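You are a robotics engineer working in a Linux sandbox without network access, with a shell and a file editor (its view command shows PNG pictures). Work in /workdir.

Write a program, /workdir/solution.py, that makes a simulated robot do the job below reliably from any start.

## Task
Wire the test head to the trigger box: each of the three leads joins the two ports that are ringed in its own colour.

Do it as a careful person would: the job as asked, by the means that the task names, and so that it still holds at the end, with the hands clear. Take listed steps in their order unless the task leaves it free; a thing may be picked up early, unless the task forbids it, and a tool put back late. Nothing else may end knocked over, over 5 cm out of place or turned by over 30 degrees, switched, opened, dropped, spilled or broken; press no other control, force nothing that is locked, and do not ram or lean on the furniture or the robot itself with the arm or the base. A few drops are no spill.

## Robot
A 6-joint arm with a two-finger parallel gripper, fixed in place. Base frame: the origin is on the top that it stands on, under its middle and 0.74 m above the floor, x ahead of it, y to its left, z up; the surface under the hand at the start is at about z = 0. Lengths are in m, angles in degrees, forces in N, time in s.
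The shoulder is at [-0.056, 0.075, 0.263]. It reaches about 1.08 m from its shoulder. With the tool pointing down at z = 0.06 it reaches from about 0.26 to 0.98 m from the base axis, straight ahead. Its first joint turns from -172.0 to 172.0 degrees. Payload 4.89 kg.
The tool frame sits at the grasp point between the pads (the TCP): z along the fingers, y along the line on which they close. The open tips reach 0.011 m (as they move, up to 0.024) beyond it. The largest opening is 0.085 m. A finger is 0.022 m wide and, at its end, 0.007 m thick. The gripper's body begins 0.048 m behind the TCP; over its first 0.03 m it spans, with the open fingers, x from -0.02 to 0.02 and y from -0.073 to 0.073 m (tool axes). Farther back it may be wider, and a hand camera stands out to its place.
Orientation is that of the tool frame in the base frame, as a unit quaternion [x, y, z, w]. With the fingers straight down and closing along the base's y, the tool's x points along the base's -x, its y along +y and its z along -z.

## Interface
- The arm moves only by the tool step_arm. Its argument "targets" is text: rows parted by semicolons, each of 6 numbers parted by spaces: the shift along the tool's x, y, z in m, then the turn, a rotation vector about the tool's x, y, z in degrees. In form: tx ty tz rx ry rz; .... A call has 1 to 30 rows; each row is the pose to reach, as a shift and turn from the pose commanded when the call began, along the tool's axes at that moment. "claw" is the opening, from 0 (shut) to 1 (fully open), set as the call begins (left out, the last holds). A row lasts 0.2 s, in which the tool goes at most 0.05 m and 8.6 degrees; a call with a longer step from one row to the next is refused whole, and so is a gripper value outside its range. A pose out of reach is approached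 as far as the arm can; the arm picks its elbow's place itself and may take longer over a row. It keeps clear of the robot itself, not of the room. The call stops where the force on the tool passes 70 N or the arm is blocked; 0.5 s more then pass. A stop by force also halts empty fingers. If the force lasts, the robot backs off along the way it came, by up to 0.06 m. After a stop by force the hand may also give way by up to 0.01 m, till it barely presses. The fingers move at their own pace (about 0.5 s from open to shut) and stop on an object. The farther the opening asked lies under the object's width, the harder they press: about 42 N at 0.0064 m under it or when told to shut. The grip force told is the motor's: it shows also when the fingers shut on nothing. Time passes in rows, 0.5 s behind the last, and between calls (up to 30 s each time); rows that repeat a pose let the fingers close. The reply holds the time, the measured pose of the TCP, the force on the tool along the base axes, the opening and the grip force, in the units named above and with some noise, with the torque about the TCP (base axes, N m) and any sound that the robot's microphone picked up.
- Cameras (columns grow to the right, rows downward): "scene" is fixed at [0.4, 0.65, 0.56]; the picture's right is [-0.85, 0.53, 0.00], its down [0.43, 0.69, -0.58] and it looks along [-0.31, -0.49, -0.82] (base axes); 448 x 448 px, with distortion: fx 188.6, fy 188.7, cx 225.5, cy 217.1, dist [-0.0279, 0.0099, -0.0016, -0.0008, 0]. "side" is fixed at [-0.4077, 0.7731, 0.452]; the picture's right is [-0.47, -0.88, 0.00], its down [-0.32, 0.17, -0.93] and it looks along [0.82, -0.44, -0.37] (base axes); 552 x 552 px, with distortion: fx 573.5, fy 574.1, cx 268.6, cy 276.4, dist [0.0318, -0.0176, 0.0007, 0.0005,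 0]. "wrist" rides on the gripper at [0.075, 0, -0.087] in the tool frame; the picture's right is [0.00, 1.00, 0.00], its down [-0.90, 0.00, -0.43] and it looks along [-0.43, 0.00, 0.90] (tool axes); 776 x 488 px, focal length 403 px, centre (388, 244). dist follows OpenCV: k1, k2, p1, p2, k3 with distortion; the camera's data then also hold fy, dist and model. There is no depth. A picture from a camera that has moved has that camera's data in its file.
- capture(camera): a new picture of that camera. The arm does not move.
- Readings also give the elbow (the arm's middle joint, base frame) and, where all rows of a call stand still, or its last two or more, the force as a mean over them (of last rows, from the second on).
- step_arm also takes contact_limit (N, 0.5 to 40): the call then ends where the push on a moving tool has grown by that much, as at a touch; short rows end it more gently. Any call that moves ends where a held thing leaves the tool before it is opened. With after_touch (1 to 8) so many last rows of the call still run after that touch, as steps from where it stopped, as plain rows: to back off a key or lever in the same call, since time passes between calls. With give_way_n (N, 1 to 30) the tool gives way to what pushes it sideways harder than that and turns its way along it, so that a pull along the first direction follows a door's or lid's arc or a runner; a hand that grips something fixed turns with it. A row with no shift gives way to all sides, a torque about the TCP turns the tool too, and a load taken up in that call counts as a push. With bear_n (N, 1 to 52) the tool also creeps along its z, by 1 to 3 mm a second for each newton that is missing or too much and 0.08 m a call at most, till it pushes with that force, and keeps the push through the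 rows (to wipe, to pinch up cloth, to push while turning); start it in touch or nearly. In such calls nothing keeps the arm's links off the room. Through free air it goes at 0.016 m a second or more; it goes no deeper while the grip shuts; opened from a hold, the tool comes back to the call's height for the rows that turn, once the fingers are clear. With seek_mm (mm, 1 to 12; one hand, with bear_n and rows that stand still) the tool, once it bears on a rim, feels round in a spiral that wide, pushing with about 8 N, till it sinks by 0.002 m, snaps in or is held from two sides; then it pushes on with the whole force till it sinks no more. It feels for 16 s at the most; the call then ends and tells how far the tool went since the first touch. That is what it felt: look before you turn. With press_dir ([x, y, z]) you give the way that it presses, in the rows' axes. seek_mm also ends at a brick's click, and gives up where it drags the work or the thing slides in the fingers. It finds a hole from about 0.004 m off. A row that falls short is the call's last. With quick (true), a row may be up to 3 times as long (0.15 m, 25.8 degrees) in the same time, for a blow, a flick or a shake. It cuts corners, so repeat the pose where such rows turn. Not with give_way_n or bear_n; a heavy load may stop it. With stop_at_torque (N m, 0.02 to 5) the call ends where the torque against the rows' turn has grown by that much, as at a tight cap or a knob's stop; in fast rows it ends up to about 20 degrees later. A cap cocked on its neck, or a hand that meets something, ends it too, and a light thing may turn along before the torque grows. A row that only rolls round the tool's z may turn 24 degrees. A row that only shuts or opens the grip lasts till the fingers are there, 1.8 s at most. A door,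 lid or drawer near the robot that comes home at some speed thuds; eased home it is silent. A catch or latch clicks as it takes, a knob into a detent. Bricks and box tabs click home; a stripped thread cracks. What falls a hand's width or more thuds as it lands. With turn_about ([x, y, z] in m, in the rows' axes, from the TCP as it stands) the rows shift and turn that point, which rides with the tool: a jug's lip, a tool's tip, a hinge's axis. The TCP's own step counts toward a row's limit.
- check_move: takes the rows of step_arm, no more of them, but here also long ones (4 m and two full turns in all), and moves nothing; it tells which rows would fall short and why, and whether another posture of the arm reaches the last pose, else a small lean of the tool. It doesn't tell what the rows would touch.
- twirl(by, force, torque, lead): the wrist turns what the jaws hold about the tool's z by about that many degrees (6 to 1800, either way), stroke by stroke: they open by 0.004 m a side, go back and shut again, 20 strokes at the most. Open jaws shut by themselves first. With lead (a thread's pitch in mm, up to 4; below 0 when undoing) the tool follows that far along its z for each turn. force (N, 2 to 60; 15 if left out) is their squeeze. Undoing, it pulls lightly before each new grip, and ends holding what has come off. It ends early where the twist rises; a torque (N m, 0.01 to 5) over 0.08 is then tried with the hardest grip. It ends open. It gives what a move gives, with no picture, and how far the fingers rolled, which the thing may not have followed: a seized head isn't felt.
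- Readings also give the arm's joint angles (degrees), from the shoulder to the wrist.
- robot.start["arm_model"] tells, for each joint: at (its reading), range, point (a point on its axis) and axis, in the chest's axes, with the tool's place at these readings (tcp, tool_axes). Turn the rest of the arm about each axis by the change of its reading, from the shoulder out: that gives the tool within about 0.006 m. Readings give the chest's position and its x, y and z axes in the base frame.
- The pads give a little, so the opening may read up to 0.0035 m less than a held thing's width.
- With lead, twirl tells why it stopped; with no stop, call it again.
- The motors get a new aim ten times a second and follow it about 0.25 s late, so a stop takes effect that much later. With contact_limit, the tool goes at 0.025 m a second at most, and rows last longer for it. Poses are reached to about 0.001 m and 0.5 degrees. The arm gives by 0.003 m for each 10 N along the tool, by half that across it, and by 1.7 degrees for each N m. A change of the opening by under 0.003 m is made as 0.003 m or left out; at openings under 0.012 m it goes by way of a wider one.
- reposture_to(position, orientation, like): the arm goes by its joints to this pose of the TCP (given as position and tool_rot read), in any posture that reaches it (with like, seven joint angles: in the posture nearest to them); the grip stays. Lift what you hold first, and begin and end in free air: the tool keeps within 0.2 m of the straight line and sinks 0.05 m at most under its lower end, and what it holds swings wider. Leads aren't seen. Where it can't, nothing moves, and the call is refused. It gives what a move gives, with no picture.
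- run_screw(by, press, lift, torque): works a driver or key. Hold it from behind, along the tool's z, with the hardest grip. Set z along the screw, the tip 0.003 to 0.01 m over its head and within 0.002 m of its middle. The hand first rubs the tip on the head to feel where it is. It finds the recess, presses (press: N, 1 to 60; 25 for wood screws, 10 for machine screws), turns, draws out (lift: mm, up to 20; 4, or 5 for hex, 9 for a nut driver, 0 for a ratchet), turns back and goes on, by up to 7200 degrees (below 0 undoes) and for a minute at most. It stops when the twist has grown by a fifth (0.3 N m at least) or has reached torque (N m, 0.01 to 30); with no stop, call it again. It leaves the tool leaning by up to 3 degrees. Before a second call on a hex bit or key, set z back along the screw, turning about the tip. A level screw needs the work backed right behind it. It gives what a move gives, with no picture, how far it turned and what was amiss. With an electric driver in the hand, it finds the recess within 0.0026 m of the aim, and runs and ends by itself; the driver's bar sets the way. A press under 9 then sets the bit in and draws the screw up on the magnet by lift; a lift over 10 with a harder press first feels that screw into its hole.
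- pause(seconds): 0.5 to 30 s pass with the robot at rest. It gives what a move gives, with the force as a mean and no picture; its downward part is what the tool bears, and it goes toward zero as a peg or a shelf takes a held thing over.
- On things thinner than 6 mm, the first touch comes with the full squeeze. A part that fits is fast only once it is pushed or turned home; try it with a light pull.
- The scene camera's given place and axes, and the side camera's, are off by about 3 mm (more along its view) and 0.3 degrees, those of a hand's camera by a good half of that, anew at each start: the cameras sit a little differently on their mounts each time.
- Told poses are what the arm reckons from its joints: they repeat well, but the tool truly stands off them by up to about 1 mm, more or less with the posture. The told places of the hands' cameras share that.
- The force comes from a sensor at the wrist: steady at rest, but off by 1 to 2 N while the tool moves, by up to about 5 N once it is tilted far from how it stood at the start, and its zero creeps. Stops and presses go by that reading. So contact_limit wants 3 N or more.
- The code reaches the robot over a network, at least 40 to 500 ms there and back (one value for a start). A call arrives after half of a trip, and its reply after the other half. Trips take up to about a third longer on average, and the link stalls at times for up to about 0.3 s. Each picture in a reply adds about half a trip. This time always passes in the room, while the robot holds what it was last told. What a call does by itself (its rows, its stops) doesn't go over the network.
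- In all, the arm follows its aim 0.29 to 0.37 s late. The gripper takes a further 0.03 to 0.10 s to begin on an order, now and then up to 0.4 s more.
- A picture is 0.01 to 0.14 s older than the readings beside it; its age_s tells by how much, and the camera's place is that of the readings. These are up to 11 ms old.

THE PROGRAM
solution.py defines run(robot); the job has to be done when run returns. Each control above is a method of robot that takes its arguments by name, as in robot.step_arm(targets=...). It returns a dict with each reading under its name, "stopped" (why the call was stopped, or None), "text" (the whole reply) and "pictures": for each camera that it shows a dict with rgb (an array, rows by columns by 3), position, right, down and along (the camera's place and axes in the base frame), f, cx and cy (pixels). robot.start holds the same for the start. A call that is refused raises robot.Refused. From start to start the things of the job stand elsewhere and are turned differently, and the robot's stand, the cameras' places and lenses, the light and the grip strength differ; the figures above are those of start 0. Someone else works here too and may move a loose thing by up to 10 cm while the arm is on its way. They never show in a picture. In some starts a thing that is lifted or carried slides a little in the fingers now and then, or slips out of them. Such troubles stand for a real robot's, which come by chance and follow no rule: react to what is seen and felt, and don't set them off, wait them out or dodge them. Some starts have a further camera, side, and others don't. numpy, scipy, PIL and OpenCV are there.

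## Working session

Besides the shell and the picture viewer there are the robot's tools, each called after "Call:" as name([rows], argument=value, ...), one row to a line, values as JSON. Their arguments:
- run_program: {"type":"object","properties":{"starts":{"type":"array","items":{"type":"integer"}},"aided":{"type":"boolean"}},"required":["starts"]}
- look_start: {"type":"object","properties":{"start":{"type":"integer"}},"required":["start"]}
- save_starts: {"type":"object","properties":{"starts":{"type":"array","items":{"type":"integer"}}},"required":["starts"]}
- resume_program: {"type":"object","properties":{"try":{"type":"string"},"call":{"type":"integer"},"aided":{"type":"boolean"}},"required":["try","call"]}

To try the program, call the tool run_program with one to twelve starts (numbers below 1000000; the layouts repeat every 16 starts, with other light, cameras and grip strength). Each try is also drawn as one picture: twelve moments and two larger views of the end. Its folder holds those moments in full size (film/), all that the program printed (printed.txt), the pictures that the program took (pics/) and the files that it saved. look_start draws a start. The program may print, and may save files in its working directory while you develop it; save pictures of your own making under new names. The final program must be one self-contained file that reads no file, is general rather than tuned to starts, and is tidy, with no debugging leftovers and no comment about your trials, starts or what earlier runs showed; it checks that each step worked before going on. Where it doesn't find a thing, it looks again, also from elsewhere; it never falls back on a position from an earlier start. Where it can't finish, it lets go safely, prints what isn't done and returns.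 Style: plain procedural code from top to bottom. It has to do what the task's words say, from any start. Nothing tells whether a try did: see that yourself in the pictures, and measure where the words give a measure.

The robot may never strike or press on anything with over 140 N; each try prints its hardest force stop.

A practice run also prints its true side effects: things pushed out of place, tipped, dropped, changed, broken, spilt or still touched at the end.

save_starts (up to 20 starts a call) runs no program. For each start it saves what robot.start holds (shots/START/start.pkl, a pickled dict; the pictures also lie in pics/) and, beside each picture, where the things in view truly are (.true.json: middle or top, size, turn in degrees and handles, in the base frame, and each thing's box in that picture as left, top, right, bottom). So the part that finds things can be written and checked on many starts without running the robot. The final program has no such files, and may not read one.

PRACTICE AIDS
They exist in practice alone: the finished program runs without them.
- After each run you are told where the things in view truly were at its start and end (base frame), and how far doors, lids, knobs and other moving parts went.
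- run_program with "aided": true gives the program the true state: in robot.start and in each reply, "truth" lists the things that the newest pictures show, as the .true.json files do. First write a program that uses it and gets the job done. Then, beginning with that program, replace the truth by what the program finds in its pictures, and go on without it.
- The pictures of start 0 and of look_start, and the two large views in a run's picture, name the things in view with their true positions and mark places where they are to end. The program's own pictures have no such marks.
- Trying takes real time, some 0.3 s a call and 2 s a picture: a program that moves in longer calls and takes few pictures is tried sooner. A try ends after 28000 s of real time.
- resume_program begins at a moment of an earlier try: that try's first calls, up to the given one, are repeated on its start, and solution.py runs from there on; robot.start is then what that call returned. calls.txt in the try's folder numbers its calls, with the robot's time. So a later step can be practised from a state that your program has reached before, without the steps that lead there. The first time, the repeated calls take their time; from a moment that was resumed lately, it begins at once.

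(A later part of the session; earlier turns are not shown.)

```bash
cd /workdir && cat src/a_head.py src/b_see.py
```

```text
"""Wire the test head to the trigger box.

The hand camera finds the six ringed ports and the six plugs. Each plug is taken by
its sides, measured in the fingers, pressed into its port and checked there.
Lengths are in m, angles in degrees, forces in N.
"""
import itertools
from types import SimpleNamespace

import cv2
import numpy as np
from numpy.lib.stride_tricks import sliding_window_view
from scipy.optimize import least_squares
from scipy.spatial.transform import Rotation

COLOURS = ('red', 'green', 'yellow')
UNITS = ('left unit', 'right unit')
UP = np.array([0.0, 0.0, 1.0])

# A plug: a rounded body with a metal nose ahead and a cone behind, where the cord leaves.
BODY_LENGTH, BODY_WIDTH, BODY_HEIGHT = 0.030, 0.016, 0.015
BODY_ROUNDING = {'red': 0.004, 'green': 0.002, 'yellow': 0.002}
NOSE_LENGTH = 0.012
CONE_LENGTH, CONE_RADII = 0.011, (0.005, 0.003)
CORD_RADIUS = 0.0025

# A port: the middle line of its ring, and the ring's width.
RING_RADIUS, RING_WIDTH = 0.01485, 0.0045
CASE_ABOVE_PORT = 0.038         # how far the housings rise above their ports, with a margin

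# The hand.
FULL_OPENING = 0.085
WORK_OPENING = 0.029            # straddles a plug and keeps clear of its neighbours
TIP_REACH = 0.0245              # of the nearly shut fingers, beyond the TCP
PAD_HALF_WIDTH = 0.011
TRAVEL_HEIGHT = 0.13            # of the TCP: the fingertips pass over housings and leads
SEARCH_HEIGHT = 0.33            # the same, where it isn't known yet what stands on the bench
ROOMY_RADIUS = 0.52             # this far from the base axis, the arm is clear of its own body

# Heights of the fingertips over a plug's underside.
DEEP_GRIP = 0.0015
SHALLOW_GRIP = 0.006            # passes over a cord that lies beside the plug
SWEEP = 0.017                   # catches a cord that lies on the plug
HOVER = 0.023                   # passes over a plug whose tail is propped up

# How far behind a plug's middle the pads close.
BY_BODY, BY_CONE = 0.005, 0.028
TOW_LENGTH = 0.06

# Plugging in.
SEAT = 0.0148                   # a seated plug's middle stands this far before its ring
LOOSE_GAP = 0.0085              # a plug that stands farther out isn't in the port
HEARD_HOME_GAP = 0.003          # the most that a plug may seem to stand out after its snap
SEEN_HOME_GAP = 0.0015          # the same, where no snap was heard
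STANDOFF = 0.04                 # from its seat, where a held plug is looked at
TOUCH_FORCE = 6
PULL_FORCE = 12                 # a lead that pulls harder is caught on something
SEEK_FORCE = 10
PRESS_FORCE = 25
PRESS_STEPS = (0.007,) + (0.0025,) * 5      # the arm gives, so the push grows with each step
PRESS_TILTS = (1, -4, 6)        # nose up; a plug that is askew jams short of its seat
TRIES_PER_PORT = 11


# ---------------------------------------------------------------- geometry

def unit(vectors):
    return vectors / np.maximum(np.linalg.norm(vectors, axis=-1, keepdims=True), 1e-12)


def direction(yaw):
    return np.array([np.cos(np.radians(yaw)), np.sin(np.radians(yaw)), 0.0])


def yaw_of(vector):
    return np.degrees(np.arctan2(vector[1], vector[0]))


def wrap(angle):
    return (angle + 180.0) % 360.0 - 180.0


def on_bench(point):
    """Where the middle of a plug would be that lay on the bench under this point."""
    return np.array([point[0], point[1], BODY_HEIGHT / 2])


def level_axes(yaw, pitch=0.0):
    """Axes with x along the yaw, raised by the pitch, y to the left and z upward."""
    level, tilt = direction(yaw), np.radians(pitch)
    return np.array([level * np.cos(tilt) + UP * np.sin(tilt), direction(yaw + 90),
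                     UP * np.cos(tilt) - level * np.sin(tilt)]).T


def hand_axes(yaw, lean=0.0):
    """Tool axes: fingers down, camera looking along the yaw, wrist leaning back by lean."""
    return level_axes(yaw, lean) @ np.diag([-1.0, 1.0, -1.0])


# ---------------------------------------------------------------- pictures

def make_view(picture):
    """A hand-camera picture with its camera, and for each colour four images.

    maps: the colour's strength, about 0 on the bench and 1 on a lead; cover: how far a pixel
    is covered by that colour; others: how far it is covered by one of the other two;
    hidden: where a plug of that colour may be hidden.
    """
    rgb = cv2.GaussianBlur(picture['rgb'].astype(np.float32), (0, 0), 0.7)
    warm = np.log((rgb[..., 0] + 6) / (rgb[..., 1] + 6)) - 0.1
    unblue = np.log((rgb[..., 1] + 6) / (rgb[..., 2] + 6)) - 0.18
    maps = {'red': warm / 0.95, 'green': -warm / 0.9,
            'yellow': (unblue + 0.5 * np.minimum(warm, 0)) / 1.05}
    cover = {colour: np.clip((maps[colour] - 0.3) / 0.5, 0, 1) for colour in COLOURS}
    others = {colour: np.maximum(*[cover[c] for c in COLOURS if c != colour]) for colour in COLOURS}
    hidden = {colour: cv2.dilate(others[colour], np.ones((3, 3))) > 0.3 for colour in COLOURS}
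    axes = np.array([picture['right'], picture['down'], picture['along']], float).T
    return SimpleNamespace(
        rgb=rgb, maps=maps, cover=cover, others=others, hidden=hidden,
        eye=np.array(picture['position'], float), axes=Rotation.from_matrix(axes).as_matrix(),
        f=picture['f'], centre=np.array([picture['cx'], picture['cy']]) - 0.5)


def project(view, points):
    local = (points - view.eye) @ view.axes
    return view.f * local[..., :2] / np.maximum(local[..., 2:], 1e-3) + view.centre


def rays(view, pixels):
    flat = (np.asarray(pixels, float) - view.centre) / view.f
    return np.concatenate([flat, np.ones_like(flat[..., :1])], -1) @ view.axes.T


def on_plane(view, pixels, point, normal):
    ray = rays(view, pixels)
    return view.eye + ray * ((point - view.eye) @ normal / (ray @ normal))[..., None]


def pixels_per_metre(view, point):
    return view.f / ((point - view.eye) @ view.axes[:, 2])


def sample(view, image, points):
    """The image's values at a two-dimensional array of points in the room."""
    pixels = project(view, points).astype(np.float32)
    return cv2.remap(image, pixels[..., 0], pixels[..., 1], cv2.INTER_LINEAR)


def patch_of(middle, yaw, lengthwise, crosswise, cell):
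    """A grid of points on a level rectangle, whose sides are ranges along and across the yaw."""
    along, across = np.meshgrid(np.arange(*lengthwise, cell), np.arange(*crosswise, cell))
    return middle + along[..., None] * direction(yaw) + across[..., None] * direction(yaw + 90)


# ---------------------------------------------------------------- seeing ports

def spot_rings(view):
    """Coloured rings on a dark ground, as (colour, middle). Their size gives their distance."""
    grey = view.rgb.mean(axis=2)
    rings = []
    for colour in COLOURS:
        strength = cv2.GaussianBlur(view.maps[colour], (0, 0), 0.6)
        for level in (0.2, 0.35, 0.5):
            contours, links = cv2.findContours((strength > level).astype(np.uint8),
                                               cv2.RETR_CCOMP, cv2.CHAIN_APPROX_NONE)
            for hole, link in zip(contours, links[0] if contours else []):
                if link[3] < 0 or len(hole) < 20:
                    continue
                rim = contours[link[3]]
                middle, size, _ = cv2.fitEllipse(rim)
                hole_middle, hole_size, _ = cv2.fitEllipse(hole)
                roundness = cv2.contourArea(rim) / (np.pi / 4 * size[0] * size[1] + 1e-6)
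                if not (0.55 < max(hole_size) / max(size) < 0.9 and abs(roundness - 1) < 0.06
                        and np.linalg.norm(np.subtract(middle, hole_middle)) < 0.08 * max(size)):
                    continue
                inside = cv2.drawContours(np.zeros(grey.shape, np.uint8), [hole], 0, 1, -1)
                if np.median(grey[inside > 0]) > 0.75 * np.percentile(grey, 75):
                    continue
                ray = unit(rays(view, middle))
                edges = [unit(rays(view, outline[:, 0])) for outline in (rim, hole)]
                spread = np.mean([np.percentile(np.arccos(edge @ ray), 97) for edge in edges])
                point = view.eye + ray * RING_RADIUS / np.tan(spread)
                known = any(c == colour and unit(p - view.eye) @ ray > np.cos(spread)
                            for c, p in rings)
                if 0.0 < point[2] < 0.13 and not known:
                    rings.append((colour, point))
    return rings


def measure_ring(view, colour, middle, facing):
    """The exact middle of a ring on an upright face, or None if too little of it shows."""
    red, green, blue = np.moveaxis(view.rgb, 2, 0)
    tint = {'red': red - green, 'green': green - red, 'yellow': green - blue}[colour]
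    normal = direction(facing)
    turns = np.linspace(0, 2 * np.pi, 60, endpoint=False)[:, None]
    spokes = np.cos(turns) * direction(facing + 90) + np.sin(turns) * UP
    radii = RING_RADIUS + np.linspace(-1.4, 1.4, 57) * RING_WIDTH
    for _ in range(4):
        profiles = sample(view, tint, middle + spokes[:, None] * radii[:, None])
        profiles = profiles - np.percentile(profiles, 20, axis=1, keepdims=True)
        peaks = np.percentile(profiles, 85, axis=1, keepdims=True)
        band = np.clip((profiles / np.maximum(peaks, 1) - 0.3) / 0.4, 0, 1)
        widths = band.sum(axis=1) * (radii[1] - radii[0])
        good = (peaks[:, 0] > 0.4 * np.median(peaks)) & (abs(widths / RING_WIDTH - 1) < 0.3)
        if good.sum() < 30:
            return None
        band_radii = band[good] @ radii / band[good].sum(axis=1)
        pixels = project(view, middle + spokes[good] * band_radii[:, None])

        def misfit(point):
            offsets = on_plane(view, pixels, point, normal) - point
            return (np.linalg.norm(offsets, axis=1) - RING_RADIUS) * 1000

        fit = least_squares(misfit, middle, loss='soft_l1', f_scale=0.1, x_scale=0.001)
        middle = fit.x
    return middle if np.median(abs(fit.fun)) < 0.3 else None


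def hide_ring(view, port):
    """Keep a port's ring from being taken for a part of the plug that stands in it."""
    turns = np.linspace(0, 2 * np.pi, 40)[:, None]
    spokes = np.cos(turns) * direction(port.facing + 90) + np.sin(turns) * UP
    rim = project(view, port.middle + (RING_RADIUS + RING_WIDTH) * spokes)
    mask = cv2.fillConvexPoly(np.zeros(view.rgb.shape[:2], np.uint8), np.round(rim).astype(np.int32), 1)
    view.hidden[port.colour] |= cv2.dilate(mask, np.ones((7, 7))) > 0


# ---------------------------------------------------------------- seeing plugs

def plug_parts(colour):
    """Corner points of body, cone and a piece of cord, in the plug's axes (x toward the nose)."""
    rounding = BODY_ROUNDING[colour]
    outward = unit(np.array(list(itertools.product((-1, -0.4, -0.01, 0.01, 0.4, 1), repeat=3))))
    half = np.array([BODY_LENGTH, BODY_WIDTH, BODY_HEIGHT]) / 2
    body = np.sign(outward) * (half - rounding) + rounding * outward
    turns = np.linspace(0, 2 * np.pi, 16, endpoint=False)

    def circle(x, radius):
        return np.c_[np.full(len(turns), x), radius * np.cos(turns), radius * np.sin(turns)]

    back, end = -half[0], -half[0] - CONE_LENGTH
    return (body, np.r_[circle(back, CONE_RADII[0]), circle(end, CONE_RADII[1])],
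            np.r_[circle(end, CORD_RADIUS), circle(end - 0.012, CORD_RADIUS)])


PLUG_PARTS = {colour: plug_parts(colour) for colour in COLOURS}


def make_plug(colour, middle, yaw, pitch=0.0):
    return SimpleNamespace(colour=colour, middle=np.array(middle, float), yaw=yaw, pitch=pitch)


def plug_outlines(view, plug):
    axes = level_axes(plug.yaw, plug.pitch)
    outlines = []
    for part in PLUG_PARTS[plug.colour]:
        pixels = project(view, plug.middle + part @ axes.T)
        outlines.append(pixels[cv2.convexHull(pixels.astype(np.float32), returnPoints=False)[:, 0]])
    return outlines


def distance_outside(outlines, pixels):
    """How far each pixel lies outside the union of convex outlines (negative inside)."""
    distances = []
    for outline in outlines:
        sides = np.roll(outline, -1, axis=0) - outline
        normals = unit(np.c_[sides[:, 1], -sides[:, 0]])
        distances.append((pixels @ normals.T - (normals * outline).sum(axis=1)).max(axis=1))
    return np.min(distances, axis=0)


def pixels_around(view, plug, margin):
    """Pixels near the plug that nothing hides: their places, cover and distance outside it."""
    outlines = plug_outlines(view, plug)
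    corners = np.vstack(outlines[:2])
    size = view.rgb.shape[1::-1]
    low = np.clip(corners.min(axis=0) - margin, 0, size).astype(int)
    high = np.clip(corners.max(axis=0) + margin + 1, 0, size).astype(int)
    rows, columns = np.mgrid[low[1]:high[1], low[0]:high[0]].reshape(2, -1)
    pixels = np.c_[columns, rows][~view.hidden[plug.colour][rows, columns]]
    outside = distance_outside(outlines[:2], pixels)
    pixels, outside = pixels[outside < margin], outside[outside < margin]
    outside = np.minimum(outside, distance_outside(outlines[2:], pixels))
    return pixels, view.cover[plug.colour][pixels[:, 1], pixels[:, 0]], outside


def fit_plug(view, plug, doubts):
    """Fit the plug's outline, which may be swollen by a fraction of a pixel, to the view.

    doubts: how far off it may be along itself, sideways, in height, in yaw and in pitch.
    """
    axes = level_axes(plug.yaw)

    def moved(steps):
        change = steps[:5] * doubts
        return make_plug(plug.colour, plug.middle + axes @ change[:3],
                         plug.yaw + change[3], plug.pitch + change[4])

    steps = np.zeros(6)
    for softness in (2.5, 2.5, 1.5, 1.0, 0.7):
        pixels, seen, outside = pixels_around(view, moved(steps), 4 * softness + 1)
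        near = abs(outside) < 4 * softness + 1
        pixels, seen, outside = pixels[near], seen[near], outside[near] - 0.4 * steps[5]
        shifted = [distance_outside(plug_outlines(view, moved(steps + nudge)), pixels) - 0.4 * steps[5]
                   for nudge in 0.02 * np.eye(5, 6)]
        slopes = np.c_[(np.array(shifted) - outside).T / 0.02, np.full(len(pixels), -0.4)]
        change = np.zeros(6)
        for _ in range(5):
            edge = np.tanh(-(outside + slopes @ change) / (2 * softness))
            gradient = slopes * ((edge ** 2 - 1) / (4 * softness))[:, None]
            change -= np.linalg.solve(gradient.T @ gradient + np.eye(6),
                                      gradient.T @ (0.5 + 0.5 * edge - seen) + steps + change)
        steps = steps + change
    return moved(steps)


def plug_match(view, plug):
    """How well the view shows a plug there: near 1 if it does, under 0.6 if not."""
    scale = pixels_per_metre(view, plug.middle)
    if scale <= 0:
        return 0.0
    _, seen, outside = pixels_around(view, plug, 0.005 * scale + 1)
    inner, outer = outside < -0.5, outside > 0.001 * scale + 0.5
    if inner.sum() < 0.35 * BODY_LENGTH * BODY_WIDTH * scale ** 2 or not outer.any():
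        return 0.0
    return seen[inner].mean() - 2 * seen[outer].mean()


def turn_plug_to_fit(view, colour, middle):
    """The best of all yaws, and of all shifts by up to 15 mm, for a plug near that place."""
    cell = 0.0016 * pixels_per_metre(view, middle)
    reach, slack = 27, 9
    centre = project(view, middle)
    line = cell * np.arange(-reach - slack, reach + slack + 1)
    columns, rows = np.float32(np.meshgrid(centre[0] + line, centre[1] + line))
    own, others = (cv2.remap(image[colour], columns, rows, cv2.INTER_LINEAR)
                   for image in (view.cover, view.others))
    yaws = range(0, 360, 15)
    shapes = np.zeros((len(yaws), 2 * reach + 1, 2 * reach + 1), np.float32)
    for shape, yaw in zip(shapes, yaws):
        for outline in plug_outlines(view, make_plug(colour, middle, yaw)):
            cv2.fillConvexPoly(shape, np.round((outline - centre) / cell + reach).astype(np.int32), 1)
    windows = sliding_window_view(2 * own - 1 + 0.9 * others, shapes.shape[1:])
    scores = np.tensordot(shapes, windows, ((1, 2), (2, 3)))
    best, row, column = np.unravel_index(np.argmax(scores), scores.shape)
    pixel = centre + cell * np.array([column - slack, row - slack])
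    return make_plug(colour, on_plane(view, pixel, middle, UP), yaws[best])


def has_cord(view, plug):
    """Whether a thin cord of its colour leads away from the plug."""
    fan = np.array([direction(plug.yaw + 180 + turn) for turn in np.arange(-45, 45.1, 0.5)])
    radii = np.arange(0.032, 0.064, 0.003)
    arcs = plug.middle + radii[:, None, None] * fan
    shown = sample(view, np.ones_like(view.maps[plug.colour]), arcs).min(axis=1) > 0.5
    widths = (sample(view, view.maps[plug.colour], arcs) > 0.35).sum(axis=1) * radii * np.radians(0.5)
    crossed = sample(view, view.others[plug.colour], arcs).max(axis=1) > 0.3
    thin = (widths > 0) & (widths < 6 * CORD_RADIUS)
    return ((widths > 0) | crossed | ~shown).all() and thin.sum() >= 4


def trace_cord(view, plug, length):
    """Pieces of the plug's cord, 10 mm apart, each told as a plug that lies along it there."""
    own = cv2.GaussianBlur(view.cover[plug.colour], (0, 0), 0.0015 * pixels_per_metre(view, plug.middle))
    cord = own + 0.3 * view.others[plug.colour] * (1 - own)
    turns = np.arange(-39, 40, 3)
    pieces = [make_plug(plug.colour, plug.middle - 0.015 * direction(plug.yaw), plug.yaw)]
    while len(pieces) <= length / 0.01:
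        fan = np.array([direction(pieces[-1].yaw + turn) for turn in turns])
        ways = pieces[-1].middle - np.linspace(0.006, 0.02, 8)[:, None, None] * fan
        scores = sample(view, cord, ways).mean(axis=0) - abs(turns) / 200
        best = np.argmax(scores)
        if scores[best] < 0.2:
            break
        pieces.append(make_plug(plug.colour, pieces[-1].middle - 0.01 * fan[best],
                                pieces[-1].yaw + turns[best]))
    return pieces[1:]


def leads_on(view, plug):
    """(colour, place) of each lead that crosses over the plug's cord, as far as the view shows."""
    crossings = []
    for piece in trace_cord(view, plug, 0.25):
        grid = patch_of(piece.middle, piece.yaw, (0, 0.01), (-0.004, 0.0041), 0.001)
        widths = {colour: sample(view, view.cover[colour], grid).sum(axis=0) for colour in COLOURS}
        cut = widths[plug.colour] < 1.5
        crossings += [(colour, piece.middle) for colour in COLOURS if (widths[colour][cut] > 3).any()]
    return crossings


def spot_plugs(view, place, yaw, lengthwise, crosswise, colours=COLOURS):
    """The plugs that lie on a rectangle of the bench, the clearest first."""
    grid = patch_of(on_bench(place), yaw, lengthwise, crosswise, 0.002)
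    disc = cv2.getStructuringElement(cv2.MORPH_ELLIPSE, (9, 9)).astype(np.float32)
    plugs = []
    for colour in colours:
        ground = sample(view, view.cover[colour], grid)
        density = cv2.filter2D(ground, -1, disc / disc.sum())
        slabs = cv2.dilate(cv2.blur(ground, (21, 21)), np.ones((15, 15))) > 0.8
        density[slabs] = 0
        for _ in range(16):
            _, peak, _, (column, row) = cv2.minMaxLoc(density)
            if peak < 0.5:
                break
            cv2.circle(density, (column, row), 12, 0, -1)
            plug = turn_plug_to_fit(view, colour, grid[row, column])
            if plug_match(view, plug) < 0.3 or not has_cord(view, plug):
                continue
            plug = fit_plug(view, plug, (0.005, 0.005, 0.0001, 10, 0.2))
            plug.match = plug_match(view, plug)
            if plug.match > 0.7 and has_cord(view, plug):
                plugs.append(plug)
    return distinct(plugs)


def distinct(plugs):
    """The plugs, clearest first, without second sightings of the same one."""
    kept = []
    for plug in sorted(plugs, key=lambda p: -p.match):
        if not any(p.colour == plug.colour and np.linalg.norm(p.middle - plug.middle) < 0.025
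                   for p in kept):
            kept.append(plug)
    return kept
```

```bash
cd /workdir && cat src/c_arm.py src/d_ports.py src/e_choose.py
```

```text
# ---------------------------------------------------------------- moving the arm

def take_reading(arm, reply):
    arm.reply = reply
    arm.position = np.array(reply['position'], float)
    arm.axes = Rotation.from_quat(reply['tool_rot']).as_matrix()
    arm.heard += reply.get('heard', '')


def start_arm(robot):
    """The arm's state: its last reading, the pose last commanded, the camera's place on it."""
    arm = SimpleNamespace(robot=robot, camera_error=np.zeros(3), heard='')
    take_reading(arm, robot.start)
    arm.aim, arm.aim_axes = arm.position, arm.axes
    arm.camera = (np.array(robot.start['pictures']['wrist']['position']) - arm.position) @ arm.axes
    return arm


def row_to(arm, position, axes):
    turn = Rotation.from_matrix(arm.aim_axes.T @ axes).as_rotvec(degrees=True)
    return np.r_[(position - arm.aim) @ arm.aim_axes, turn]


def as_text(rows):
    return '; '.join(' '.join(f'{value:.5f}' for value in row) for row in rows)


def can_reach(arm, *poses):
    rows = [row_to(arm, *pose) for pose in poses]
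    return 'fall short' not in arm.robot.check_move(targets=as_text(rows))['text']


def run_rows(arm, rows, **options):
    """Run the rows, and keep track of the commanded pose. False if they were cut short."""
    take_reading(arm, arm.robot.step_arm(targets=as_text(rows), **options))
    if arm.reply['stopped'] or 'out of reach' in arm.reply['text']:
        arm.aim, arm.aim_axes = arm.position, arm.axes
        return False
    arm.aim = arm.aim + arm.aim_axes @ rows[-1][:3]
    arm.aim_axes = arm.aim_axes @ Rotation.from_rotvec(rows[-1][3:], degrees=True).as_matrix()
    return True


def send(arm, rows, **options):
    """Run rows through free air. If the arm ends up elsewhere, reckon on from where it is."""
    finished = run_rows(arm, rows, **options)
    miss = row_to(arm, arm.position, arm.axes)
    if np.linalg.norm(miss[:3]) > 0.003 or np.linalg.norm(miss[3:]) > 2:
        arm.aim, arm.aim_axes = arm.position, arm.axes
        return False
    return finished


def move(arm, position, axes=None, speed=0.2, **options):
    """Go straight to a pose and come to rest there. False if something stopped the arm."""
    axes = arm.aim_axes if axes is None else axes
    while True:
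        row = row_to(arm, position, axes)
        count = int(max(np.linalg.norm(row[:3]) / (0.2 * speed), np.linalg.norm(row[3:]) / 7)) + 1
        rows = [row * (i + 1) / count for i in range(min(count, 29))]
        if not send(arm, rows + rows[-1:], **options):
            return False
        if count <= 29:
            return True


def feel_way_to(arm, position, axes=None):
    """Go slowly, and stop at a touch."""
    return move(arm, position, axes, speed=0.025, contact_limit=TOUCH_FORCE)


def ease_to(arm, position, axes=None):
    """Go slowly with a lead in the hand, and stop if it is caught."""
    return move(arm, position, axes, speed=0.025, contact_limit=PULL_FORCE)


def set_opening(arm, opening):
    send(arm, [np.zeros(6)] * 2, claw=opening / FULL_OPENING)


def let_go(arm):
    """Open the fingers. With nothing pulling at it, the hand then stands at its commanded pose."""
    set_opening(arm, WORK_OPENING)
    arm.aim, arm.aim_axes = arm.position, arm.axes


def rise(arm, height=TRAVEL_HEIGHT):
    """Draw the hand back along its fingers, up to that height."""
    if arm.aim[2] > height - 0.005:
        return True
    back = -arm.aim_axes[:, 2]
    return (move(arm, arm.aim + back * (height - arm.aim[2]) / back[2], speed=0.1)
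            or move(arm, arm.aim + UP * (height - arm.aim[2]), speed=0.1))


def travel(arm, position, axes, **options):
    """Go to a pose above the things on the bench, if need be by a detour round the robot's body."""
    rise(arm)
    if not can_reach(arm, (position, axes)):
        detour = (arm.aim + position) / 2
        detour[:2] *= max(1, ROOMY_RADIUS / np.linalg.norm(detour[:2]))
        move(arm, detour)
    return move(arm, position, axes, **options)


def look(arm):
    view = make_view(arm.robot.capture(camera='wrist')['pictures']['wrist'])
    view.eye = view.eye + arm.axes @ arm.camera_error
    return view


def look_at(arm, target, yaw, height, slant, lean=0.0, opening=FULL_OPENING):
    """Look at a place from that high above it, the line of sight slanting along the yaw."""
    axes = hand_axes(yaw, lean)
    eye = target + height * (UP - np.tan(np.radians(slant)) * direction(yaw))
    travel(arm, eye - axes @ arm.camera, axes, claw=opening / FULL_OPENING)
    return look(arm)


def overview(arm, place, facing, lean=12):
    """A view of the ports around that place, and of the bench before them."""
    return look_at(arm, place, facing, height=0.34, slant=40, lean=lean)


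# ---------------------------------------------------------------- finding the ports

def find_leads(arm):
    """Some plugs, to tell roughly where the work lies and which way it faces."""
    around = (-0.6, 0.6)
    view = make_view(arm.robot.start['pictures']['wrist'])
    plugs = spot_plugs(view, arm.position, 0, around, around)
    first = yaw_of(arm.position)
    for turn in (0, 35, -35, 70, -70, 105, -105, 140, -140):
        if len(plugs) < 3 and abs(first + turn) < 100:
            rise(arm, SEARCH_HEIGHT)
            place = ROOMY_RADIUS * direction(first + turn) + SEARCH_HEIGHT * UP
            travel(arm, place, hand_axes(first + turn), claw=1.0)
            plugs = distinct(plugs + spot_plugs(look(arm), place, 0, around, around))
    return plugs


def row_facing(points, rough):
    """The yaw that looks square at a row of points, on the side of the rough yaw."""
    flat = np.array(points)[:, :2]
    across = np.linalg.svd(flat - flat.mean(axis=0))[2][1]
    return yaw_of(across * np.sign(across @ direction(rough)[:2]))


def pair_rings(rings, facing):
    """Ports from two rings of each colour: the left one is on one unit, the right on the other."""
    left = direction(facing + 90)
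    ports = []
    for colour in COLOURS:
        pair = sorted((p for c, p in rings if c == colour), key=lambda p: -p @ left)
        if len(pair) != 2:
            return None
        ports += [SimpleNamespace(colour=colour, middle=middle, facing=facing, side=side,
                                  filled=False, tries=0, misses=0)
                  for side, middle in enumerate(pair)]
    return sorted(ports, key=lambda port: -port.middle @ left)


def sight_ports(arm, plugs):
    """The six ports to within about a centimetre, seen from over the leads; or None."""
    rings = []
    for shift, turn in ((0, 0), (0, 0), (0.12, 0), (-0.12, 0), (0, 35), (0, -35), (0.22, 0), (-0.22, 0)):
        facing = yaw_of(sum(direction(plug.yaw) for plug in plugs))
        place = np.mean([plug.middle for plug in plugs], axis=0) + 0.1 * direction(facing) + 0.04 * UP
        if len(rings) >= 3:
            points = [point for _, point in rings]
            facing = row_facing(points, facing)
            place += direction(facing) * np.median((points - place) @ direction(facing))
        place += shift * direction(facing + 90)
        rise(arm, SEARCH_HEIGHT)
        view = overview(arm, place, facing + turn)
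        seen = spot_rings(view)
        rings = seen + [(colour, point) for colour, point in rings if not any(
            c == colour and np.linalg.norm(p - point) < 0.07 for c, p in seen)]
        for candidates in (seen, rings):
            if len(candidates) == 6:
                ports = pair_rings(candidates, row_facing([p for _, p in candidates], facing))
                if ports:
                    return ports
        plugs = distinct(plugs + spot_plugs(view, place, facing, (-0.35, 0), (-0.5, 0.5)))
    return None


def view_ring(arm, port, turn=0.0, lean=0.0):
    """Look at a port from close by, with its ring always at the same place before the hand."""
    axes = hand_axes(port.facing + turn, lean)
    move(arm, port.middle - axes @ [-0.06, 0.0, 0.085], axes)
    view = look(arm)
    guesses = [point for colour, point in spot_rings(view)
               if colour == port.colour and np.linalg.norm(point - port.middle) < 0.05]
    return view, measure_ring(view, port.colour, (guesses + [port.middle])[0], port.facing)


def measure_ports(arm, ports):
    """Make the ports' places and facings exact. False if one of them can't be measured."""
    views = {}
    for port in ports:
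        for turn, lean in ((0, 0), (0, 10), (15, 10), (-15, 10)):
            view, middle = view_ring(arm, port, turn, lean)
            if middle is not None:
                port.middle, views[port.colour, port.side] = middle, view
                break
        else:
            return False
    for side in (0, 1, 0, 1):
        row = [port for port in ports if port.side == side]
        facing = row_facing([port.middle for port in row], row[0].facing)
        for port in row:
            middle = measure_ring(views[port.colour, side], port.colour, port.middle, facing)
            port.middle, port.facing = port.middle if middle is None else middle, facing
    return True


def calibrate_camera(arm, ports):
    """Find how far the camera sits off its told place, by swinging the hand round one ring."""
    port = ports[2]
    equations, sightings = [0.1 * np.eye(3, 6, 3)], [np.zeros(3)]
    for turn, lean in ((0, 0), (-35, 15), (0, 42), (35, 15)):
        _, middle = view_ring(arm, port, turn, lean)
        if middle is not None:
            equations.append(np.c_[np.eye(3), -arm.axes])
            sightings.append(middle)
    error = np.linalg.lstsq(np.vstack(equations), np.concatenate(sightings), rcond=None)[0][3:]
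    arm.camera_error = arm.camera_error + error
    for port in ports:
        port.middle = port.middle + hand_axes(port.facing) @ error


def find_ports(arm):
    plugs = find_leads(arm)
    for _ in range(2 if plugs else 0):
        ports = sight_ports(arm, plugs)
        if ports and measure_ports(arm, ports):
            calibrate_camera(arm, ports)
            return ports
    return None


# ---------------------------------------------------------------- choosing the next plug

def before(port, points):
    """How far points lie before a port, to its left and above it."""
    local = (points - port.middle) @ level_axes(port.facing)
    return -local[..., 0], local[..., 1], local[..., 2]


def survey(arm, ports):
    """The plugs that are still loose, looked for from several places if need be."""
    wanted = [port.colour for port in ports if not port.filled]
    middle, facing = np.mean([port.middle for port in ports], axis=0), ports[0].facing
    found = {colour: [] for colour in wanted}
    for shift, turn, lean in ((0, 0, 10), (-0.1, 0, -10), (0.15, 0, -10), (0, 30, 5), (0, -30, 5)):
        missing = [colour for colour in found if len(found[colour]) < wanted.count(colour)]
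        if missing:
            view = overview(arm, middle + shift * direction(facing + 90), facing + turn, lean)
            for plug in spot_plugs(view, middle, facing, (-0.42, -0.02), (-0.45, 0.45), missing):
                plug.under = leads_on(view, plug)
                found[plug.colour] = distinct(found[plug.colour] + [plug])
    return [plug for colour in found for plug in found[colour][:2]]


def pair_up(plugs, ports):
    """(plug, port) for each loose plug: a lead's left end goes to its left port."""
    pairs = []
    for colour in COLOURS:
        ends = [plug for plug in plugs if plug.colour == colour]
        free = [port for port in ports if port.colour == colour and not port.filled]
        options = [list(zip(*orders)) for orders in itertools.product(
            itertools.permutations(ends), itertools.permutations(free))]
        pairs += min(options, key=lambda option: sum(
            before(port, plug.middle)[1] ** 2 for plug, port in option))
    return [(plug, port) for plug, port in pairs if port.tries < TRIES_PER_PORT]


def lies_on(upper, lower):
    """From 0 to 1: how near to both plugs the upper one's lead crosses over the lower one's."""
    def nearness(plug, place):
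        return np.clip((0.3 - np.linalg.norm(plug.middle - place)) / 0.2, 0, 1)

    return max([nearness(upper, place) * nearness(lower, place)
                for colour, place in lower.under if colour == upper.colour], default=0)


def hindrance(plug, port, other):
    """How much harder another plug would be to take once this one is in the port.

    This one's cord may lift it or drag it along, come to lie over it, or leave the hand no room.
    """
    out = -direction(port.facing)
    bend = port.middle + 0.1 * out
    tail = plug.middle - 0.15 * direction(plug.yaw)
    tail = tail + out * max(0, 0.22 - before(port, tail)[0])
    cord = np.r_[np.linspace(port.middle, bend, 20), np.linspace(bend, tail, 30)]
    gap = np.linalg.norm((cord - other.middle)[:, :2], axis=1).min()
    ahead, aside, _ = before(port, other.middle)
    passed = other.colour != plug.colour and 0 < aside / before(port, plug.middle)[1] < 1
    dragged = np.clip(abs(aside) / 0.06, 0, 1) if passed and not lies_on(plug, other) else 0
    covered = np.clip((0.035 - gap) / 0.02, 0, 1) * (2 if ahead > 0.11 else 1)
    cramped = np.clip((0.09 - ahead) / 0.03, 0, 1) * np.clip((0.07 - abs(aside)) / 0.03, 0, 1)
    return 3 * lies_on(other, plug) + dragged + covered + 2 * cramped


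def shoving(plug, port, plugs):
    """How badly a short, stiff lead would shove its loose end into other plugs as this end moves."""
    left = direction(port.facing + 90)
    cost = 0.0
    for end, other in itertools.permutations([p for p in plugs if p is not plug], 2):
        if end.colour == plug.colour:
            share = np.clip((0.3 - np.linalg.norm(end.middle - plug.middle)) / 0.12, 0, 0.7)
            way = np.linspace(0, -share * before(port, plug.middle)[1], 12)[:, None] * left
            gaps = np.linalg.norm((end.middle + way - other.middle) * [1, 1, 0], axis=1)
            cost += 2 * np.clip((min(gaps[0], 0.05) - gaps.min()) / 0.02, 0, 1)
    return cost


def choose(pairs):
    """The first pair of the order in which the leads hinder each other least."""
    plugs = [plug for plug, _ in pairs]
    first = [shoving(plug, port, plugs) + 3 * (port.tries // 3) for plug, port in pairs]
    later = np.array([[hindrance(plug, port, other) for other in plugs] for plug, port in pairs])
    best = min(itertools.permutations(range(len(pairs))), key=lambda order: first[order[0]] + sum(
        later[pair] for pair in itertools.combinations(order, 2)))
    return pairs[best[0]]
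```

```bash
cd /workdir && cat src/f_take.py
```

```text
# ---------------------------------------------------------------- taking a plug

def hand_shape():
    """Points that fill the hand at its working opening, in the tool's axes."""
    heights = np.arange(0, 0.15, 0.005)
    levels = (0, 0.02, 0.05, 0.085, 0.11)
    thick = np.interp(heights, levels, (0.011, 0.014, 0.02, 0.02, 0.04))
    wide = np.interp(heights, levels, (0.023, 0.029, 0.047, 0.068, 0.068))
    return np.array([(x * t, y * w, TIP_REACH - h) for h, t, w in zip(heights, thick, wide)
                     for x in (-1, 0, 1) for y in np.linspace(-1, 1, 15)])


HAND_SHAPE = hand_shape()


def clearance(position, axes, ports):
    """How far the hand at this pose stays off the housings and the plugs that stand in them."""
    points = position + HAND_SHAPE @ axes.T
    gaps = []
    for port in ports:
        ahead, aside, above = before(port, points)
        gaps.append(np.maximum(ahead, above - CASE_ABOVE_PORT))
        if port.filled:
            gaps.append(np.maximum(ahead - BODY_LENGTH - CONE_LENGTH,
                                   np.hypot(aside, above) - BODY_WIDTH / 2))
    return np.min(gaps)


def grasp_pose(plug, grip, tip_height):
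    """The pose with the pads on both sides of the plug, their lowest corner at that height on it."""
    axes = hand_axes(plug.yaw, grip.lean)
    pads = plug.middle - grip.setback * direction(plug.yaw) + 0.002 * UP
    lift = PAD_HALF_WIDTH * np.sin(np.radians(abs(grip.lean)))
    tips = plug.middle[2] - BODY_HEIGHT / 2 + tip_height + lift
    return pads + axes[:, 2] * ((tips - pads[2]) / axes[2, 2] - TIP_REACH), axes


def drawn_back(position, axes, height):
    """That pose, moved along the fingers to that height."""
    return position + axes[:, 2] * (height - position[2]) / axes[2, 2], axes


def seat_of(port):
    return port.middle - SEAT * direction(port.facing)


def pose_before(port, grip, distance):
    """The pose that holds the plug level, that far before its seat in the port."""
    axes = hand_axes(port.facing, grip.lean)
    return seat_of(port) - distance * direction(port.facing) - axes @ grip.offset, axes


def plan_grip(arm, plug, setback, port, ports):
    """A grip that leaves the hand room at the plug and reaches the port; None if there is none.

    lean: of the hand against the plug; offset: the plug's middle in the tool's axes.
    """
    grips = []
    for lean in (0, 10, 20, 30, -10, -20, -30):
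        grip = SimpleNamespace(colour=plug.colour, lean=lean, setback=setback, depth=DEEP_GRIP)
        position, axes = grasp_pose(plug, grip, grip.depth)
        grip.offset = (plug.middle - position) @ axes
        grip.room = min(clearance(position, axes, ports), 0.006)
        grips.append(grip)
    for grip in sorted(grips, key=lambda g: -g.room):
        grasp = grasp_pose(plug, grip, grip.depth)
        pressing = pose_before(port, grip, -0.015)
        if grip.room > -0.003 and can_reach(arm, drawn_back(*grasp, TRAVEL_HEIGHT), grasp, pressing):
            return grip
    return None


def find_again(view, plug):
    """The plug as this view shows it, at or near where it was; None if it isn't there."""
    fitted = fit_plug(view, plug, (0.005, 0.005, 0.0001, 10, 0.2))
    if plug_match(view, fitted) > 0.75:
        return fitted
    near = spot_plugs(view, plug.middle, plug.yaw, (-0.04, 0.04), (-0.04, 0.04), [plug.colour])
    return near[0] if near else fitted if plug_match(view, fitted) > 0.6 else None


def clutter_round(view, plug, setback):
    """A 1 mm grid about the pads' place on a plug: along, across, and where other things lie.

    Gives also how many of these lie where the open fingers would come down.
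    """
    grid = patch_of(plug.middle + 0.005 * UP, plug.yaw, (-0.055, 0.07), (-0.07, 0.07), 0.001)
    along, across, _ = np.moveaxis((grid - plug.middle) @ level_axes(plug.yaw), 2, 0)
    itself = (abs(across) < 0.0115) & (along < 0.032)
    clutter = sample(view, view.others[plug.colour], grid) > 0.4
    clutter |= (sample(view, view.cover[plug.colour], grid) > 0.4) & ~itself
    along = along + setback
    under_fingers = (abs(along) < 0.015) & (abs(across) < WORK_OPENING / 2 + 0.011)
    return along, across, clutter, clutter[under_fingers].sum()


def way_in(view, plug, grip, ports):
    """None if no cord lies where the fingers go. Else the shift to the nearest free spot."""
    along, across, clutter, in_the_way = clutter_round(view, plug, grip.setback)
    if not in_the_way:
        return None
    taken = cv2.dilate(clutter.astype(np.uint8), np.ones((23, 29)))
    cost = np.hypot(1.5 * along, across) + 0.5 * np.maximum(-along, 0) + taken
    hover, axes = grasp_pose(plug, grip, SWEEP)
    room = min(clearance(hover, axes, ports), 0.004)
    for cell in np.argsort(cost, axis=None)[:6000:10]:
        shift = level_axes(plug.yaw) @ [along.flat[cell], across.flat[cell], 0]
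        if clearance(hover + shift, axes, ports) > room - 0.001:
            return shift
    return np.zeros(3)


def come_down_to(arm, position, axes, opening=WORK_OPENING):
    """Bring the hand to a pose along its fingers, the last part slowly."""
    return (travel(arm, *drawn_back(position, axes, TRAVEL_HEIGHT), claw=opening / FULL_OPENING)
            and move(arm, *drawn_back(position, axes, position[2] + 0.025), speed=0.1)
            and feel_way_to(arm, position))


def hover_over(arm, view, plug, grip, height, ports):
    """Bring the open fingers that high over the plug, and settle how deep they are to take it.

    If a cord is in the way they come down shut beside it, move over the plug and open,
    which pushes the cord aside.
    """
    hover, axes = grasp_pose(plug, grip, height)
    shift = way_in(view, plug, grip, ports)
    grip.depth = DEEP_GRIP if shift is None else SHALLOW_GRIP
    if shift is None:
        come_down_to(arm, hover, axes)
    elif come_down_to(arm, hover + shift, axes, opening=0.0):
        if np.linalg.norm(shift) > 0.002:
            feel_way_to(arm, hover)
        set_opening(arm, WORK_OPENING)
    return np.linalg.norm(arm.position - hover) < 0.006


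def lift_fingers(arm, plug, grip):
    move(arm, np.r_[arm.aim[:2], grasp_pose(plug, grip, HOVER)[0][2]], speed=0.05)


def lower_fingers(arm, plug, grip, shift=0.0):
    """Go down beside the plug, or that far ahead of it. If the fingers land on something, they
    are lifted again, and this gives False.
    """
    position, axes = grasp_pose(plug, grip, grip.depth)
    position = position + shift * direction(plug.yaw)
    if np.linalg.norm((position - arm.aim)[:2]) > 0.003:
        feel_way_to(arm, np.r_[position[:2], arm.aim[2]], axes)
    feel_way_to(arm, position, axes)
    if arm.position[2] < grasp_pose(plug, grip, SHALLOW_GRIP + 0.002)[0][2]:
        return True
    lift_fingers(arm, plug, grip)
    return False


def push_neighbour_off(arm, plug, grip, ports):
    """Go down ahead of the plug or behind it and slide along it, to part it from its neighbour."""
    grip.depth = SHALLOW_GRIP
    position, axes = grasp_pose(plug, grip, grip.depth)
    for shift in (0.025, 0.046, -0.02, -0.04):
        if (clearance(position + shift * direction(plug.yaw), axes, ports) > 0.002
                and lower_fingers(arm, plug, grip, shift)):
            return feel_way_to(arm, position)
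    return False


def get_beside(arm, plug, grip, ports):
    """From just over the plug, get the pads on both sides of it. Gives the plug as last seen."""
    for landings in range(3):
        seen = find_again(look(arm), plug) or plug
        if np.linalg.norm(seen.middle - plug.middle) > 0.015 or abs(wrap(seen.yaw - plug.yaw)) > 20:
            break
        plug = seen
        if lower_fingers(arm, plug, grip):
            return plug
        if landings == 1 and not push_neighbour_off(arm, plug, grip, ports):
            break
    return None


def take(arm, plug, port, ports):
    """Shut the fingers on a plug that lies on the bench. Gives the grip, or None."""
    view = look_at(arm, plug.middle, plug.yaw, height=0.21, slant=10, opening=WORK_OPENING)
    plug = find_again(view, plug)
    grip = plug and plan_grip(arm, plug, BY_BODY, port, ports)
    if not (grip and hover_over(arm, view, plug, grip, SWEEP if port.misses else HOVER, ports)):
        return None
    plug = get_beside(arm, plug, grip, ports)
    if not plug:
        return None
    set_opening(arm, 0.0)
    grip.offset = (plug.middle - arm.position) @ arm.axes * [1, 0, 1]
    return grip


def tow(arm, plug, port, ports):
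    """Draw a plug that the fingers can't get at away from the ports, by a free piece of its cord."""
    view = look_at(arm, plug.middle, plug.yaw, height=0.21, slant=30)
    pieces = trace_cord(view, find_again(view, plug) or plug, 0.12)[2:]
    for piece in sorted(pieces, key=lambda piece: clutter_round(view, piece, 0.0)[3]):
        grip = plan_grip(arm, piece, 0.0, port, ports)
        if grip and grip.room > 0.005:
            come_down_to(arm, *grasp_pose(piece, grip, DEEP_GRIP))
            set_opening(arm, 0.0)
            goal = arm.aim - TOW_LENGTH * direction(port.facing)
            if ease_to(arm, arm.aim + 0.02 * UP):
                ease_to(arm, goal + 0.02 * UP)
            feel_way_to(arm, np.r_[arm.aim[:2], goal[2] + 0.003])
            let_go(arm)
            return


def holds_plug(arm):
    return BODY_WIDTH - 0.004 < arm.reply['opening'] < BODY_WIDTH + 0.002


def held_plug(arm, grip):
    """The plug where it should be in the fingers."""
    nose = arm.axes @ hand_axes(0, grip.lean)[0]
    return make_plug(grip.colour, arm.position + arm.axes @ grip.offset,
                     yaw_of(nose), np.degrees(np.arcsin(nose[2])))


def check_grip(arm, grip, port):
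    """Look at the held plug and note any slide in the fingers. False if it must be taken anew."""
    if not holds_plug(arm):
        return False
    view, expected = look(arm), held_plug(arm, grip)
    hide_ring(view, port)
    seen = fit_plug(view, expected, (0.006, 0.001, 0.003, 0.5, 6))
    slide = (seen.middle - expected.middle) @ arm.axes * [1, 0, 1]
    distance, tilt = np.linalg.norm(slide), seen.pitch - expected.pitch
    if plug_match(view, seen) < 0.75 or distance > 0.008 or abs(tilt) > 15:
        return False
    # Only what exceeds the doubt of the measurement counts.
    grip.offset = grip.offset + unit(slide) * max(distance - 0.002, 0)
    grip.lean -= np.sign(tilt) * max(abs(tilt) - 3, 0)
    return True
```

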